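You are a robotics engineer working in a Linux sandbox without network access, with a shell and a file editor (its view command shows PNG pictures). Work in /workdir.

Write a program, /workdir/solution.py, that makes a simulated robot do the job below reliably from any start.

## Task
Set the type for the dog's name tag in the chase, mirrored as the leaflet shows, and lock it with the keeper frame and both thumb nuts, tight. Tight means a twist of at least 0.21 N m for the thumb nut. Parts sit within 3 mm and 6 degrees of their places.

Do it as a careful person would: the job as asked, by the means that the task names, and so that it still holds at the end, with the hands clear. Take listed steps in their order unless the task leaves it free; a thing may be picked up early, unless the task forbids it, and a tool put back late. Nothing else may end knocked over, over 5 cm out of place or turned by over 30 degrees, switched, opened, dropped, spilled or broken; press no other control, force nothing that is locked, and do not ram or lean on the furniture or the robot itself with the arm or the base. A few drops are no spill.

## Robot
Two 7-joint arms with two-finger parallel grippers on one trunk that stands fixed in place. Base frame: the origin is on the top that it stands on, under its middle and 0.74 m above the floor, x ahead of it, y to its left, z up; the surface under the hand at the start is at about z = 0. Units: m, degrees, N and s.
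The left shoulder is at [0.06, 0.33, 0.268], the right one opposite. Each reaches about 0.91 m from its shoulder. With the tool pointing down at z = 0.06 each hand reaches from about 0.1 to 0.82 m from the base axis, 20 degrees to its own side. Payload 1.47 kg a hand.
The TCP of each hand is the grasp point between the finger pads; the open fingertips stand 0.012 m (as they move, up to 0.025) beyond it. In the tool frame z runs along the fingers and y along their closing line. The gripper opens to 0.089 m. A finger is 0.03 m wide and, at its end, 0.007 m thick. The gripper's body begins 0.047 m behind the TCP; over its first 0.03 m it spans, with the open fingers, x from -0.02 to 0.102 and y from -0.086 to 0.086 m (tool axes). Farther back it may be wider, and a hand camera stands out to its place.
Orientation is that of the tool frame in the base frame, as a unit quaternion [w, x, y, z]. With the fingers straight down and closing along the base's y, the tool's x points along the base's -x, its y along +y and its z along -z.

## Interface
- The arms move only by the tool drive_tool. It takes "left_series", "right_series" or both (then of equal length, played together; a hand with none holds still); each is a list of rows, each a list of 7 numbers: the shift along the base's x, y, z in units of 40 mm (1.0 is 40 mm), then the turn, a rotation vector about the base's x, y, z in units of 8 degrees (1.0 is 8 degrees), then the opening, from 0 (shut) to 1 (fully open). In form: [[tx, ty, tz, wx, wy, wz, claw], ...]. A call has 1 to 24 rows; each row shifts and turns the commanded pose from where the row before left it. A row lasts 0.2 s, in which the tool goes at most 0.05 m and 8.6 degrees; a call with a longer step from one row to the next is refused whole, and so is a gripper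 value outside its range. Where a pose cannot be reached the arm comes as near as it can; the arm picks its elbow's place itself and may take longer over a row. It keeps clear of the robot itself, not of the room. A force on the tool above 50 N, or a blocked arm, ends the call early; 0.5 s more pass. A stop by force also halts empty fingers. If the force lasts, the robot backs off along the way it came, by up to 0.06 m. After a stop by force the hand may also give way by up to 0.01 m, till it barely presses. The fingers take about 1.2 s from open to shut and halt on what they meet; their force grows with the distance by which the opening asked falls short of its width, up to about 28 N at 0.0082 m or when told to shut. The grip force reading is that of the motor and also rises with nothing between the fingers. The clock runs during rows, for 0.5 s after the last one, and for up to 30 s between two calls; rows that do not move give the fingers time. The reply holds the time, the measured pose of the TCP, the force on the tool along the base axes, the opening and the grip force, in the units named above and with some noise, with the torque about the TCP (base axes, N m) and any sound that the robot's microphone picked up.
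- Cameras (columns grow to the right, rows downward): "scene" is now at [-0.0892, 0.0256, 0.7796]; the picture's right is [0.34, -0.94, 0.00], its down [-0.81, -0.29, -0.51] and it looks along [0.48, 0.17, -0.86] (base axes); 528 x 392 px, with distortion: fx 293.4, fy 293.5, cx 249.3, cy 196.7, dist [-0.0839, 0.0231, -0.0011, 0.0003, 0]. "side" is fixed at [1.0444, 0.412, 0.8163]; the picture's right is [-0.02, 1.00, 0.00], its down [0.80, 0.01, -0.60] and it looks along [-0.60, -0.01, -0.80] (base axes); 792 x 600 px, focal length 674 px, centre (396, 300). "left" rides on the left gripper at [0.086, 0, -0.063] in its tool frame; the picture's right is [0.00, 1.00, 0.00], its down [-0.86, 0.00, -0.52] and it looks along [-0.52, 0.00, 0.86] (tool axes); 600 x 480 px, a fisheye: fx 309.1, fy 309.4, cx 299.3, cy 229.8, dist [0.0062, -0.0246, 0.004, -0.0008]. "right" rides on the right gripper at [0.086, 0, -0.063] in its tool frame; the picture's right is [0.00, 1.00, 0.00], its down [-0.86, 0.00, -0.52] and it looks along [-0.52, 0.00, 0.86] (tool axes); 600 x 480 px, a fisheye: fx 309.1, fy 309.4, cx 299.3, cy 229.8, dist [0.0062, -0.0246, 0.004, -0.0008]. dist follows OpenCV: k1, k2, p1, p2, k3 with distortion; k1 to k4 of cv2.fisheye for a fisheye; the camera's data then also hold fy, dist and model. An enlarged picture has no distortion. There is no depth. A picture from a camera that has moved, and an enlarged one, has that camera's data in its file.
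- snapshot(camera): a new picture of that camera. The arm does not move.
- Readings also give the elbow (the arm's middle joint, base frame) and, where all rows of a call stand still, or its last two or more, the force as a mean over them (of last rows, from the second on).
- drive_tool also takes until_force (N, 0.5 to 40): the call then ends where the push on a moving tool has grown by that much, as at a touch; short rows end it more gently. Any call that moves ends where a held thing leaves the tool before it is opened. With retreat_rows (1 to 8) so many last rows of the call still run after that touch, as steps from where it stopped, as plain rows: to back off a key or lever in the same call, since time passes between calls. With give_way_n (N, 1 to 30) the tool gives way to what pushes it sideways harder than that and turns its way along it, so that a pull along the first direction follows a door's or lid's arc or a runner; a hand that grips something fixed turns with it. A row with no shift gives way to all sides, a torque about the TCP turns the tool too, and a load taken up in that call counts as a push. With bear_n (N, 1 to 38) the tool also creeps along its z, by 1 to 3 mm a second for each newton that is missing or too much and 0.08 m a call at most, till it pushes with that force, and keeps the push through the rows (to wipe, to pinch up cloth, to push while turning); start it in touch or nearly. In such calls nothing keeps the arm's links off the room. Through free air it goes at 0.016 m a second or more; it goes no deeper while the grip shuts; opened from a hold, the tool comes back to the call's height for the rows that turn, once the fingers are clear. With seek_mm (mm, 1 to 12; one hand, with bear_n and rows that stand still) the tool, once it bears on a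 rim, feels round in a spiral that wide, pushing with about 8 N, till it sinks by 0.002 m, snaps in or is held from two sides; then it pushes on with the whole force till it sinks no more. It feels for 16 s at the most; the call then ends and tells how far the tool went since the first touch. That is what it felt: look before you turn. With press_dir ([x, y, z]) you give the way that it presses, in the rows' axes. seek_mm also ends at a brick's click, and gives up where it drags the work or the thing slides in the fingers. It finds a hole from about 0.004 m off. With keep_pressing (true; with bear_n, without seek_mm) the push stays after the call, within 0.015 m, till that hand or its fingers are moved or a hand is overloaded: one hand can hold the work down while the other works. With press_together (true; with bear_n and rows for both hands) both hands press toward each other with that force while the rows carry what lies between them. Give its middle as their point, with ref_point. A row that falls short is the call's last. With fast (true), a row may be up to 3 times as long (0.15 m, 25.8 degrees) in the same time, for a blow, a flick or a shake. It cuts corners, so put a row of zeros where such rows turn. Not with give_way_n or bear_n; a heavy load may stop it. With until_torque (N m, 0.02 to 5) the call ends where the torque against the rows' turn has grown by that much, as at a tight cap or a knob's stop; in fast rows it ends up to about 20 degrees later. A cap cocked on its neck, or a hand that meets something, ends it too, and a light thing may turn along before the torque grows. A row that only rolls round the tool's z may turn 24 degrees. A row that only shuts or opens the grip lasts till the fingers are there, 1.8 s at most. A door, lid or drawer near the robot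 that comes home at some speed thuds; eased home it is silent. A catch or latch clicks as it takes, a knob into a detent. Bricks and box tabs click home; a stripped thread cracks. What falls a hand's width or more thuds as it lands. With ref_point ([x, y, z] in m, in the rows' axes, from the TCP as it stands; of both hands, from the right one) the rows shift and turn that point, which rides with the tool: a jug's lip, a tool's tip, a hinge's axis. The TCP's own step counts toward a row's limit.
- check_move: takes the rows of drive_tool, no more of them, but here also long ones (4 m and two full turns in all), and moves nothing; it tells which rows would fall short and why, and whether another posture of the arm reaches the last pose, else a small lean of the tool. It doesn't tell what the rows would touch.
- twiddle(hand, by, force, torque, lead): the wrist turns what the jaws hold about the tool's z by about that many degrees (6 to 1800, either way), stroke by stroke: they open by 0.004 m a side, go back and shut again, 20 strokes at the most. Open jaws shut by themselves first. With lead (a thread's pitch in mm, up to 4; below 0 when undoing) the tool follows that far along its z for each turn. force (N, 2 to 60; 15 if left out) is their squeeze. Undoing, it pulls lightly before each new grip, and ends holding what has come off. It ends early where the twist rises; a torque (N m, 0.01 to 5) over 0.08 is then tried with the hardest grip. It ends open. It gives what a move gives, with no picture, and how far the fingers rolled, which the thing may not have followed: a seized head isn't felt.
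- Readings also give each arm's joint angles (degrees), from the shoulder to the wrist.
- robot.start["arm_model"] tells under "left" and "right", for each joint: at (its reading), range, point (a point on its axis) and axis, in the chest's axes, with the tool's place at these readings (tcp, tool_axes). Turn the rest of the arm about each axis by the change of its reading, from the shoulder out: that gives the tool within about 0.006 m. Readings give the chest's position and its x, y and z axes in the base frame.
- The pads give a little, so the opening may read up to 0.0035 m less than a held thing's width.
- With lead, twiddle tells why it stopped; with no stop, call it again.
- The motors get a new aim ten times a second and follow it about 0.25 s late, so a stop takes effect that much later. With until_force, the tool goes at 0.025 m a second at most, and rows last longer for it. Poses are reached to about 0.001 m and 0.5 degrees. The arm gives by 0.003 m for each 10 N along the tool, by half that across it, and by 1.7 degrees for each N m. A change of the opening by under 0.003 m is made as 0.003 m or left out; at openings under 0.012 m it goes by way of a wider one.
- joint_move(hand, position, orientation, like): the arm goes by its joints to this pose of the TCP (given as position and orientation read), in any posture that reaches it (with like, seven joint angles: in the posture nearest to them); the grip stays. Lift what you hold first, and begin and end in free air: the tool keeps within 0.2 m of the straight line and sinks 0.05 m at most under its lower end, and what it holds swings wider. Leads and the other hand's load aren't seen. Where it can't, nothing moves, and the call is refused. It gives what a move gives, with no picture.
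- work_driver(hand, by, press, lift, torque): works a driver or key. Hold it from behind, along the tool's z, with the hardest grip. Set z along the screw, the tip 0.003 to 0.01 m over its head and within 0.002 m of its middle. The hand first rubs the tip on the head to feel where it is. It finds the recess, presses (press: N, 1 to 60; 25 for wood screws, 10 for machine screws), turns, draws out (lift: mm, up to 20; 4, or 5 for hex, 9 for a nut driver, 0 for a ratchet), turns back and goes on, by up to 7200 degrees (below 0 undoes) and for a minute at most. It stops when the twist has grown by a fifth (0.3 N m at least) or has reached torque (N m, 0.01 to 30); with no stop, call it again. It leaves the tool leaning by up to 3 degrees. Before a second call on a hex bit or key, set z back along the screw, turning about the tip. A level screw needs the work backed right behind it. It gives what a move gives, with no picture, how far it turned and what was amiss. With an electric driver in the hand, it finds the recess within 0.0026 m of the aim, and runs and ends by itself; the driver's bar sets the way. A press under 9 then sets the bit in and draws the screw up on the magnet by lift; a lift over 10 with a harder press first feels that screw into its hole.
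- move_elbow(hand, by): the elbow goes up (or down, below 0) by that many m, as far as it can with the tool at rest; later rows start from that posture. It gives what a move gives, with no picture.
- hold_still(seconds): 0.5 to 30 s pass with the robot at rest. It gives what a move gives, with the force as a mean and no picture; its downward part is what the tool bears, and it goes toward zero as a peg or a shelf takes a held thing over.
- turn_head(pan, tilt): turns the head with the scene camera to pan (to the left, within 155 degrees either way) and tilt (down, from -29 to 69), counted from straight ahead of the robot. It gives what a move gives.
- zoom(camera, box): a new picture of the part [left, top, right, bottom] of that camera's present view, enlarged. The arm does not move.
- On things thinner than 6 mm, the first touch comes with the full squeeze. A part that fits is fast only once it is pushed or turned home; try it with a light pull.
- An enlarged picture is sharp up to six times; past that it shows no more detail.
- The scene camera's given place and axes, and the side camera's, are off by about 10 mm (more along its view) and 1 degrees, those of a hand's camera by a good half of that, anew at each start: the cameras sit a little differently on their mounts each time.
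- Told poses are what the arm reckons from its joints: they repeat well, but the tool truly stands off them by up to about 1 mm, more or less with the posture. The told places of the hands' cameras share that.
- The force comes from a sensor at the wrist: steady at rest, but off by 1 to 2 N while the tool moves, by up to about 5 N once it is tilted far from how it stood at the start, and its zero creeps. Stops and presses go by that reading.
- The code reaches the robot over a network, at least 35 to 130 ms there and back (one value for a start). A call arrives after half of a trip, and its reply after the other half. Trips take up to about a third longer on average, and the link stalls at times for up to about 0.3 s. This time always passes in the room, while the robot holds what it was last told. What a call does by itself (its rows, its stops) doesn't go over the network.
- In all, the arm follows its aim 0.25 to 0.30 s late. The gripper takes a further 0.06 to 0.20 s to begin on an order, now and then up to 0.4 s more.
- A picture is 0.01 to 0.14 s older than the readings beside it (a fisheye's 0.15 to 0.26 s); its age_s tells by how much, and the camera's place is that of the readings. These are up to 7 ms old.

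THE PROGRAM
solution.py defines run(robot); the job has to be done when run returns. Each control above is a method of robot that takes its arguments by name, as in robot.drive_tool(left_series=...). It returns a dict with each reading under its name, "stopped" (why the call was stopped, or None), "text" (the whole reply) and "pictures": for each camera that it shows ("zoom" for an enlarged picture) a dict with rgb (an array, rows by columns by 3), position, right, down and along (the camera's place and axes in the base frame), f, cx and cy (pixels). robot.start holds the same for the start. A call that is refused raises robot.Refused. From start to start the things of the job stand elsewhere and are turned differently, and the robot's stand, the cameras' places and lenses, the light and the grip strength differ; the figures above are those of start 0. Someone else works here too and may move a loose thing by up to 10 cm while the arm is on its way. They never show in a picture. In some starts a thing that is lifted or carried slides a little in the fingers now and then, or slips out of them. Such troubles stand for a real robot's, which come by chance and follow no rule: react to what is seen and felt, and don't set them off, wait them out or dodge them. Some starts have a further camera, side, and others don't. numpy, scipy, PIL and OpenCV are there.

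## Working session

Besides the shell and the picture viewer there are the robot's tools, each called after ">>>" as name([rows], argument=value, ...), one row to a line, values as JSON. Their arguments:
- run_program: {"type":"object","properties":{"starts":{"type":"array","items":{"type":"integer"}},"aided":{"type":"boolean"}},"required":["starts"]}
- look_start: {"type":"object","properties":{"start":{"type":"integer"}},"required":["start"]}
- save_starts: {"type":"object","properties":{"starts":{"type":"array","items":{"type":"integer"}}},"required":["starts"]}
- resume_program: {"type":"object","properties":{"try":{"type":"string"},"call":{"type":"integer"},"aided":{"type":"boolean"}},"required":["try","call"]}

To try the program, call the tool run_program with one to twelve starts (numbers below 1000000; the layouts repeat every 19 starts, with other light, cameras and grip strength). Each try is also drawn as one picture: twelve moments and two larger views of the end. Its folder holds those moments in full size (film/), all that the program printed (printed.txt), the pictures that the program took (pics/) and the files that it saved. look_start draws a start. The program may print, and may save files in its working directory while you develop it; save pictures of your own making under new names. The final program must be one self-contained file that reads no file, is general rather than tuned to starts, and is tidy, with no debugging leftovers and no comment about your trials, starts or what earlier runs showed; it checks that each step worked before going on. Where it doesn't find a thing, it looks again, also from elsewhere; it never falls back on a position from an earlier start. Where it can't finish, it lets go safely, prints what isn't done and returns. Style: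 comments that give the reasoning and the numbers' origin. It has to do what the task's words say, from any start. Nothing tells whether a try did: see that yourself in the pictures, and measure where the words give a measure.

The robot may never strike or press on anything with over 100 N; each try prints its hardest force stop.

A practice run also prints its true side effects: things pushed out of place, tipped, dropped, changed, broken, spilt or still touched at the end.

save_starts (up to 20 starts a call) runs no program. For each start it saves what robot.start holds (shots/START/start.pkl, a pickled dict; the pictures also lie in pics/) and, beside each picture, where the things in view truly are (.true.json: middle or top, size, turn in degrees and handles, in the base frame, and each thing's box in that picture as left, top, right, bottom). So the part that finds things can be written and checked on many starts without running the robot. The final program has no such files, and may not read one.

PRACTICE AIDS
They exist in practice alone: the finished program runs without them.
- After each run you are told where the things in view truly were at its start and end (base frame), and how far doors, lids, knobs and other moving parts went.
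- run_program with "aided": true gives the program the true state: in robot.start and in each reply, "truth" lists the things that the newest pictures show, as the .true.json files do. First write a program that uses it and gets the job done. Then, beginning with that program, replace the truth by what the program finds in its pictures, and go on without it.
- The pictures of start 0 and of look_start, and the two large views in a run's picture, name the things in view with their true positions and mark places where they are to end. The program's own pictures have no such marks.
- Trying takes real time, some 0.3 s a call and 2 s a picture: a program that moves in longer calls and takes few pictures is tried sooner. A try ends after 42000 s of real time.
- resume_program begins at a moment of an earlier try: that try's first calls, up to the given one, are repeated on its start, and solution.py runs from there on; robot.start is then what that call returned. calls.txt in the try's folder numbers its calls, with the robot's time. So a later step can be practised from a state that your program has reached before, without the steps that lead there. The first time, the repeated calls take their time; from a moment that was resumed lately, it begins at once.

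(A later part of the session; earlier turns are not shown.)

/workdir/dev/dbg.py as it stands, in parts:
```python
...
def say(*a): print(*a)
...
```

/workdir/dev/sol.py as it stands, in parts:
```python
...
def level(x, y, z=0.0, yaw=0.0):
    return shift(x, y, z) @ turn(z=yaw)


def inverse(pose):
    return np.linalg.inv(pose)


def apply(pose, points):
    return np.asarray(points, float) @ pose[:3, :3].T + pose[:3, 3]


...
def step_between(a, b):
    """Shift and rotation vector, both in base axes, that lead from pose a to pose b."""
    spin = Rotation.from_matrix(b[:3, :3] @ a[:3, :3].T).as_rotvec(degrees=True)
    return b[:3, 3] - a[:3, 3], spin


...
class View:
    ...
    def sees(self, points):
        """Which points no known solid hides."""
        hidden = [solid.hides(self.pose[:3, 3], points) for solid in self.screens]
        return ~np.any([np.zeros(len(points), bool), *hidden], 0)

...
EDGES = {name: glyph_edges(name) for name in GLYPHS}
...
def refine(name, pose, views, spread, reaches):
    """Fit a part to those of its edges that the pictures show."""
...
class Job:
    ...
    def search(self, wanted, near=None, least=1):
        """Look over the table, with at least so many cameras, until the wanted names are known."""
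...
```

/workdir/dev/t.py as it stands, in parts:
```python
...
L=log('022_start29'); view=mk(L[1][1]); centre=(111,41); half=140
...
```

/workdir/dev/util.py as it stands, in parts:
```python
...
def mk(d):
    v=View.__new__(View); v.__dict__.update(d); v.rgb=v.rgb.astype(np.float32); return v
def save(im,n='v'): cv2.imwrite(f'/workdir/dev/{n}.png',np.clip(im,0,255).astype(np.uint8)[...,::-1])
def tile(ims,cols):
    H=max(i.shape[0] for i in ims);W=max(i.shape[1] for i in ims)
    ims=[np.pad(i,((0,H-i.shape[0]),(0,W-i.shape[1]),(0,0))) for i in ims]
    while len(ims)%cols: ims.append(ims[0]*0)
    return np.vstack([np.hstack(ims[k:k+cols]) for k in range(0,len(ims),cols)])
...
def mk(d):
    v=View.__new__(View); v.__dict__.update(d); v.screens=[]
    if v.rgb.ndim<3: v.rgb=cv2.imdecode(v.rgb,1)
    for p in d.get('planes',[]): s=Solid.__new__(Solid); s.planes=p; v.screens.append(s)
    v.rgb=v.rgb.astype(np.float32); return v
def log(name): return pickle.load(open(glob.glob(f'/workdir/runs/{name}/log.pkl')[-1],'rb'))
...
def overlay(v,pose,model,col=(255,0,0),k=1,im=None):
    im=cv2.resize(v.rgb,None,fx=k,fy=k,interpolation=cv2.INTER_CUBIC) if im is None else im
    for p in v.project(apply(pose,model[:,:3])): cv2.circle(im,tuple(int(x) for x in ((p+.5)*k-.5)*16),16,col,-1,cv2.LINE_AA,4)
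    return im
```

```bash
cd /workdir; python3 - <<'E'
import re,numpy as np
np.set_printoptions(suppress=True,precision=1,linewidth=200)
CH={28:(362,247,-135),30:(320,-203,-45),31:(320,-203,-45),32:(320,-203,-45),33:(620,-68,0)}
for s,(x,y,a) in CH.items():
    c,sn=np.cos(np.radians(a)),np.sin(np.radians(a)); print('==',s); line=''
    for l in open(f'runs/022_start{s}/say.txt'):
        m=re.search(r'\] (\w+) (left|right) (\(.*\)) \d+ True',l)
        if m: print(line); line='%-6s %s %-3s'%(m[1],m[2][0],m[3][1:].split(',')[0])
        m=re.search(r'L(\d+)\]   chase \((.*)\)',l)
        if m:
            X,Y,Z,A=map(float,m[2].split()); line+=' L%s[%4.1f %4.1f %4.1f]'%(m[1],c*(X-x)+sn*(Y-y),-sn*(X-x)+c*(Y-y),Z-22)
        m=re.search(r'\]   (in|slid|set|hold\?|tracked) (.*?\))',l)
        if m: line+=' '+m[1]+' '+m[2].replace('True','T').replace('False','F')
    print(line[:200])
E
```

```text
== 28

bone   l 0   L8[ 0.7  0.8 -1.5] L9[-0.7  0.3 -1.7] in T (-0.5 0.8 1.4 -0.1) slid T (2.2 0.1 2.0 -0.1) set (0.8 0.2 0.0 -0.1)
E      l 0   L19[ 0.5  0.9 -1.5] L20[ 0.8  0.2 -1.3] in T (0.0 0.2 0.7 0.3) slid F (-0.0 -0.0 1.0 0.1) set (-0.3 0.0 0.0 0.2)
L      r 180 L30[ 0.8  0.4 -1.1] L31[ 1.4  0.4 -0.9] in F (-1.0 -0.2 0.8 0.1) slid T (-0.4 -0.2 1.0 0.1) set (-0.1 -0.3 0.0 0.3)
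P      l 0   L47[ 0.6  0.7 -1.7] L48[-0.1  0.6 -1.5] in T (0.2 0.4 1.3 -0.3) slid T (1.1 -0.0 1.1 -0.3) set (0.4 -0.3 0.0 0.1)
A      l 0   L58[ 0.7  0.7 -1.9] L59[ 0.6  0.8 -1.3] in T (-0.1 0.2 1.1 0.0) slid T (0.7 -0.1 0.9 0.0) set (-0.4 0.0 0.0 0.1)
M      l 180 L69[ 0.8  0.6 -1.6] L70[ 1.1  0.6 -1.1] in T (-0.3 0.1 0.9 0.2) slid F (-0.5 -0.2 0.9 0.1) set (-0.1 -0.2 0.0 -0.0)
paw    l 180 L80[ 2.0 -0.1 -1.4] L81[ 2.2  0.2 -1.4] in T (-0.7 0.7 9.5 0.4) in T (-0.9 0.4 9.9 -0.1) in T (-0.8 1.4 9.6 -0.1) in T (-1.5 0.1 1.2 -0.0) set (0.7 0.0 0.0 -0.0)
keeper l 0   L96[ 1.1  0.8  1.1] L98[ 0.6  0.4 -1.2] in T (-0.2 0.3 18.6 -0.1) in T (-0.3 0.3 -0.5 0.4) set (0.0 -0.2 -0.3 0.4)
nut    l 0   in T (0.2 0.2 -0.3 -0.2)
nut    r 0   in T (-0.5 -0.1 -0.6 -0.0)
== 30

bone   l 0   L8[-0.1 -0.2 -1.4] L9[-0.1 -0.3 -1.0] in F (1.0 0.0 1.4 0.1) slid F (0.9 0.1 1.3 0.2) set (-0.2 0.5 0.0 0.0)
E      l 0   L19[-0.0 -0.1 -1.2] L20[-0.3 -0.4 -1.4] hold? 21.8 (0.3 -0.2 0.0 4.6) in T (0.2 0.0 0.8 0.2) in F (0.8 0.4 0.7 0.1) slid F (-0.2 0.4 0.8 0.1) set (-0.2 0.5 0.0 0.3)
L      l 0   L38[-0.6 -0.3 -1.2] L39[-0.3 -0.4 -1.5] in F (0.8 -0.4 1.1 0.1) slid F (0.5 -0.1 0.7 0.2) set (-0.2 -0.3 0.0 0.4)
P      l 0   L49[-0.3 -0.3 -1.8] L50[-0.4 -0.5 -1.2] in F (0.8 -0.3 1.3 -0.2) slid F (0.5 -0.1 1.4 -0.2) set (-0.4 0.0 0.0 0.0)
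A      r 180 L60[ 0.4 -0.9 -1.4] L61[ 0.6 -0.7 -1.2] in T (0.4 0.4 1.3 0.1) slid F (-1.1 0.5 2.1 0.1) set (0.3 0.1 0.0 0.2)
M      r 180 L71[ 0.1 -0.8 -1.5] L72[ 0.4 -0.9 -1.3] in T (-0.3 0.2 1.5 -0.0) slid F (-0.6 -0.0 1.9 0.0) set (0.4 0.0 0.0 -0.6)
paw    r 180 hold? 21.8 (0.5 -0.3 0.0 -3.4) L82[ 0.4 -0.8 -1.4] L83[ 0.4 -0.8 -1.5] in T (0.2 0.2 0.9 0.0) set (1.3 -0.0 0.0 0.2)
keeper r 0   L92[ 0.3 -0.4  1.2] L94[ 0.2 -0.1 -1.4] hold? 49.9 (0.5 -0.4 0.4 0.2) in T (0.3 -0.3 0.3 -0.2) set (0.5 0.0 -0.3 -0.2)
nut    r 0   in T (0.1 -0.0 0.1 0.3)
nut    r 0  
nut    r 0  
nut    r 0  
nut    r 0  
nut    r 0  
nut    r 0  
nut    r 0  
== 31

bone   l 0   L8[ 0.6 -0.2 -1.4] L9[-1.1 -0.6 -1.4] in T (0.7 -0.0 0.9 -0.2) slid F (1.1 0.5 1.6 -0.0) set (1.4 0.5 0.0 -0.1) hold? 22.0 (2.6 -0.0 -0.0 -0.4) hold? 22.0 (-2.0 0.1 -0.0 -0.9)
E      l 180 L25[ 0.4 -0.5 -1.3] L26[ 0.8 -0.6 -1.1] in F (1.0 -0.5 1.1 0.0) slid F (-0.2 -0.3 1.2 0.0) set (0.5 -0.1 0.0 -0.0)
L      l 180 hold? 22.0 (0.5 0.5 0.0 0.1) L36[ 0.3 -0.7 -1.2] L37[ 0.6 -0.8 -1.1] in F (-0.3 -0.0 0.7 -0.1) slid F (-0.1 0.1 0.8 -0.0) set (0.8 -0.1 0.0 -0.2)
P      l 180 L47[ 0.4 -0.5 -1.5] L48[ 0.4 -1.1 -1.6] in T (0.9 0.5 2.4 0.2) slid F (-0.8 0.3 3.0 0.2) set (1.0 0.3 0.0 0.5)
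A      l 180 hold? 22.0 (-1.7 0.1 0.0 0.4) L58[ 0.6 -0.7 -1.2] L59[ 0.7 -1.0 -1.0] in F (1.4 0.2 0.3 0.1) slid F (0.5 0.2 0.1 0.3) set (-0.1 0.1 0.0 -0.0)
M      l 180 L69[ 0.1 -0.4 -1.3] L70[ 0.4 -0.6 -0.8] in F (0.7 -0.1 0.6 0.1) slid F (-0.1 -0.3 0.7 0.3) set (0.1 -0.1 0.0 0.0)
paw    l 180 L80[ 0.5 -0.6 -1.4] L81[ 1.5 -0.9 -1.1] in T (-0.4 -0.3 9.3 -0.0) in T (-0.6 0.3 9.1 0.1) in T (-0.5 0.5 9.6 0.1) in T (-0.5 -0.1 9.3 0.1) in T (-0.8 0.3 1.2 0.1) set (1.0 0.7 0.0 0.1)
keeper r 0   L98[-0.3 -0.7 -1.2] L100[-0.4 -0.7 -1.9] in T (-0.5 -0.2 -0.1 -0.0) set (-0.1 0.3 0.3 -0.1)
nut    r 0   in T (-0.3 -0.2 6.2 0.0) in T (0.3 -0.1 0.3 -0.0)
nut    r 0   in T (0.9 -0.2 0.7 -0.1)
== 32

bone   l 0   L10[ 0.4 -1.1 -1.0] L11[-1.7 -1.6 -1.7] in T (-0.0 0.1 1.8 0.2) slid T (2.4 0.2 1.8 0.2) set (0.9 0.2 0.0 0.2)
E      l 0   L27[ 0.1 -0.9 -1.3] L28[ 0.1 -1.4 -1.7] in F (1.2 -0.1 1.8 0.1) slid F (0.5 0.2 1.7 -0.1) set (-1.1 -0.0 0.0 0.2)
L      l 0   L38[-0.1 -0.7 -1.2] L39[-0.4 -1.1 -1.6] in F (0.5 -0.4 0.9 -0.1) slid F (0.6 -0.1 0.9 -0.1) set (0.2 0.0 0.0 -0.3)
P      l 0   L49[ 0.1 -0.8 -1.4] L50[-0.1 -1.1 -1.4] in F (0.8 -0.1 1.4 0.0) slid F (1.1 0.1 1.5 0.0) set (-0.3 -0.0 0.0 0.5)
A      l 0   L60[ 0.3 -0.6 -1.6] L61[ 0.1 -1.1 -1.1] in F (0.8 -0.2 0.8 -0.1) slid F (0.0 0.2 0.9 -0.1) set (-0.3 0.0 0.0 -0.0)
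M      r 0   L71[ 0.6 -0.3 -1.6] L72[ 0.1 -0.5 -1.2] in T (0.4 0.4 9.4 -0.2) in T (0.2 0.0 1.2 -0.3) slid F (0.3 0.3 1.8 -0.3) set (-0.6 -0.3 0.0 0.2)
paw    l 0   L84[ 0.6 -0.7 -1.3] L85[ 0.4 -0.6 -1.1] in F (0.5 -0.3 1.6 -0.2) set (0.3 0.0 0.0 -0.4)
keeper r 0   L94[ 0.3 -0.4 -0.2] L96[ 0.1 -0.2 -0.5] hold? 49.9 (0.5 -0.0 -0.4 0.0) in T (0.9 0.4 -0.9 -0.0) set (0.9 0.4 -0.9 0.0)
nut    r 0   in T (-0.3 0.2 -0.8 0.1)
nut    r 0   in T (0.1 -0.4 0.4 -0.2)
== 33

bone   r 0   L8[-0.1  0.1 -1.5] L9[-0.3  0.4 -1.4] in T (0.9 0.1 0.9 0.0) slid F (-0.1 -0.4 1.8 0.0) set (-0.5 -0.5 0.0 -0.0)
E      r 0   L19[-0.3  0.1 -1.5] L20[-0.3  0.2 -1.6] in F (0.6 -0.1 1.5 0.1) slid F (0.8 0.1 1.7 0.1) set (-0.6 0.2 0.0 0.1)
L      r 180 L36[-0.1  0.0 -1.5] L37[-0.1  0.0 -1.5] in T (0.4 0.5 1.8 -0.2) slid F (-1.3 0.4 2.1 -0.2) set (0.7 -0.1 0.0 -0.2)
P      r 180 L47[ 0.0 -0.1 -1.5] L48[ 0.2 -0.2 -1.3] in F (0.6 0.1 0.3 -0.2) slid F (0.2 0.0 0.3 -0.1) set (-0.2 -0.0 0.0 -0.3)
A      r 180 L58[ 0.1 -0.1 -1.6] L59[ 0.0 -0.2 -1.5] in F (0.8 0.5 1.8 -0.1) slid F (-0.4 0.4 1.9 -0.1) set (0.4 -0.1 0.0 -0.5)
M      r 180 L69[ 0.0  0.0 -1.4] L70[ 0.2  0.0 -1.3] in F (0.3 0.6 0.6 -0.1) slid F (-0.1 0.3 0.8 -0.2) set (0.2 0.1 0.0 -0.6)
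paw    r 180 L80[-0.3  0.1 -1.5] L81[ 0.0  0.1 -1.3] in F (0.4 0.1 1.1 0.1) set (2.3 0.1 0.0 0.2)
keeper r 0   L95[-0.2  0.0 -1.4] hold? 50.0 (0.6 0.1 0.5 0.1) L97[-0.5  0.7 -0.5] in F (0.5 0.1 -1.3 0.1) set (0.4 0.2 -1.3 0.1)
nut    r 0   in T (0.1 -0.2 0.1 0.0)
nut    r 0  
nut    r 0  
nut    r 0  
nut    r 0  
nut    r 0  
nut    r 0  
```

```bash
cd /workdir/dev; cat > t.py <<'E'
from util import *
ims=[]
for run,i,c in (('022_start28',80,(362,247,-135)),('022_start31',80,(320,-203,-45)),('022_start32',10,(320,-203,-45)),('022_start31',8,(320,-203,-45))):
    L=log(run); v=mk(L[i][1]); print(L[i][0]); T=level(c[0],c[1],22,c[2])
    p,sh=refine('chase',T,[v],[5,5,2,.5,.5,2],(2.5,1.2,.6)); print(np.r_[step_between(np.eye(4),inverse(T)@p)],sh)
    m=EDGES['chase']; m=m[v.sees(apply(p,m[:,:3]))]
    ims.append(overlay(v,p,m,(0,0,255),k=1.5))
save(tile(ims,2))
E
python3 t.py
```

```text
measure_chase/set_block
[ 2.15  0.2  -1.31  2.44  0.11  0.05] 1.0
measure_chase/set_block
[ 1.49 -0.89 -0.98  2.08  0.12  0.01] 1.0
measure_chase/set_block
[-1.76 -1.54 -1.53  1.72 -0.21 -0.17] 1.0
measure_chase/set_block
[-0.99 -0.64 -1.19  1.33 -0.19  0.05] 1.0
```

View /workdir/dev/v.png

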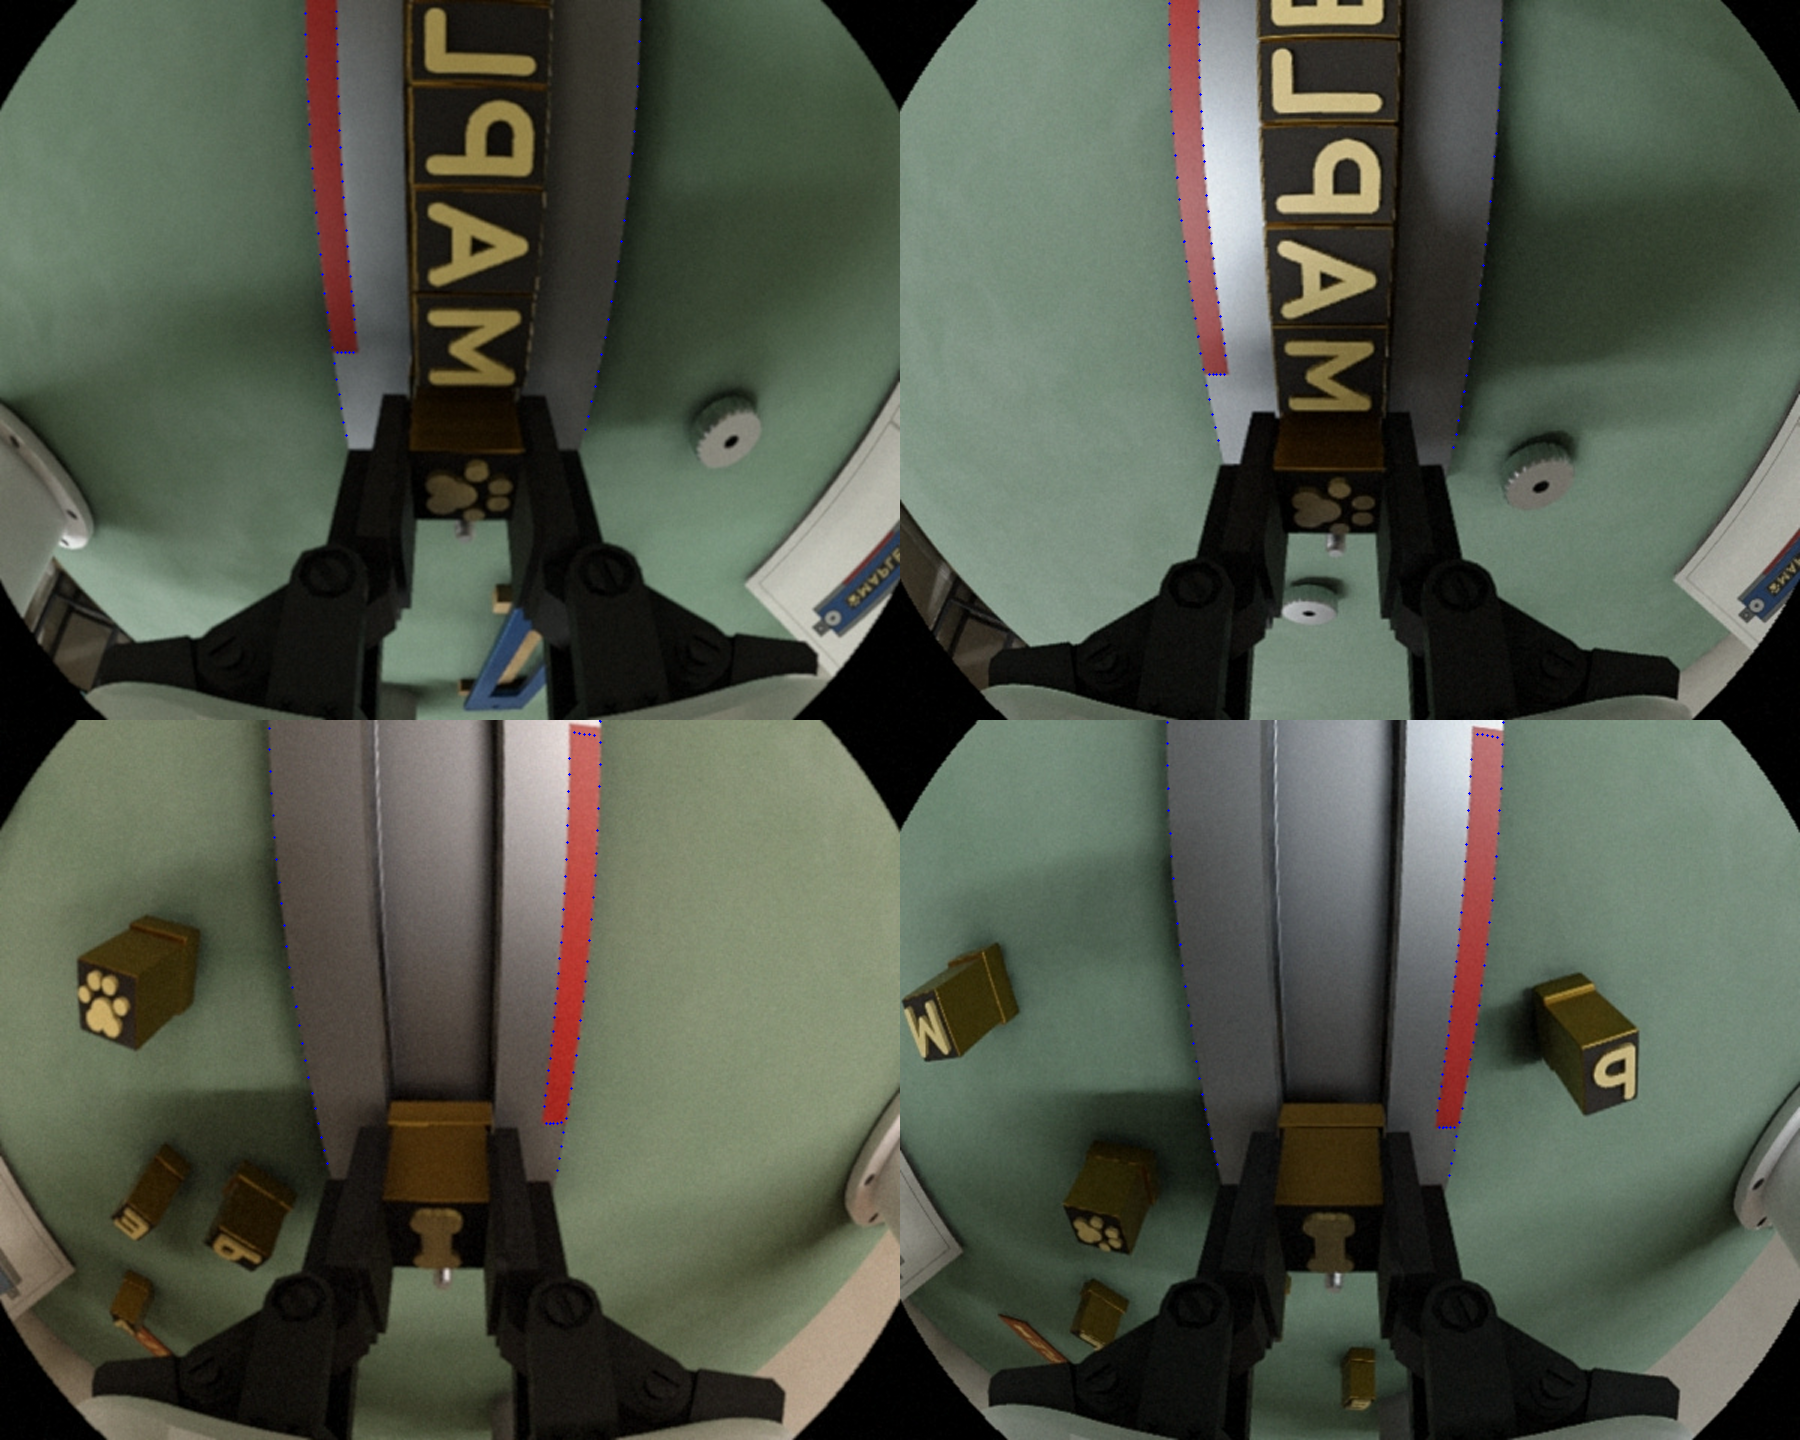

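```bash
cd /workdir && wc -l src/*.py dev/*.py && ls runs | tail -30
```

```text
   244 src/a_core.py
   202 src/b_arm.py
   290 src/c_vision.py
   264 src/d_plan.py
   181 src/e_bench.py
   479 src/f_task.py
    50 dev/base0.py
    17 dev/dbg.py
    43 dev/fing.py
    32 dev/geo.py
    34 dev/geo2.py
    11 dev/mont.py
    29 dev/plan_all.py
    42 dev/r1.py
    28 dev/r2.py
    14 dev/r3.py
     3 dev/r4.py
    31 dev/r5.py
    26 dev/r6.py
     5 dev/res.py
    25 dev/setup_.py
     8 dev/show.py
  1660 dev/sol.py
    10 dev/sum.py
     8 dev/t.py
    32 dev/util.py
  3768 total
010_start2
010_start5
011_start14
012_start14
013_start14
014_start3
015_start3
016_start3
017_start3
018_start3
019_start3
020_start3
021_start22
021_start23
021_start27
022_start28
022_start29
022_start30
022_start31
022_start32
022_start33
023_start30
024_start30
025_start30
026_start30
027_start30
028_start30
029_start30
030_start30
031_start30
```

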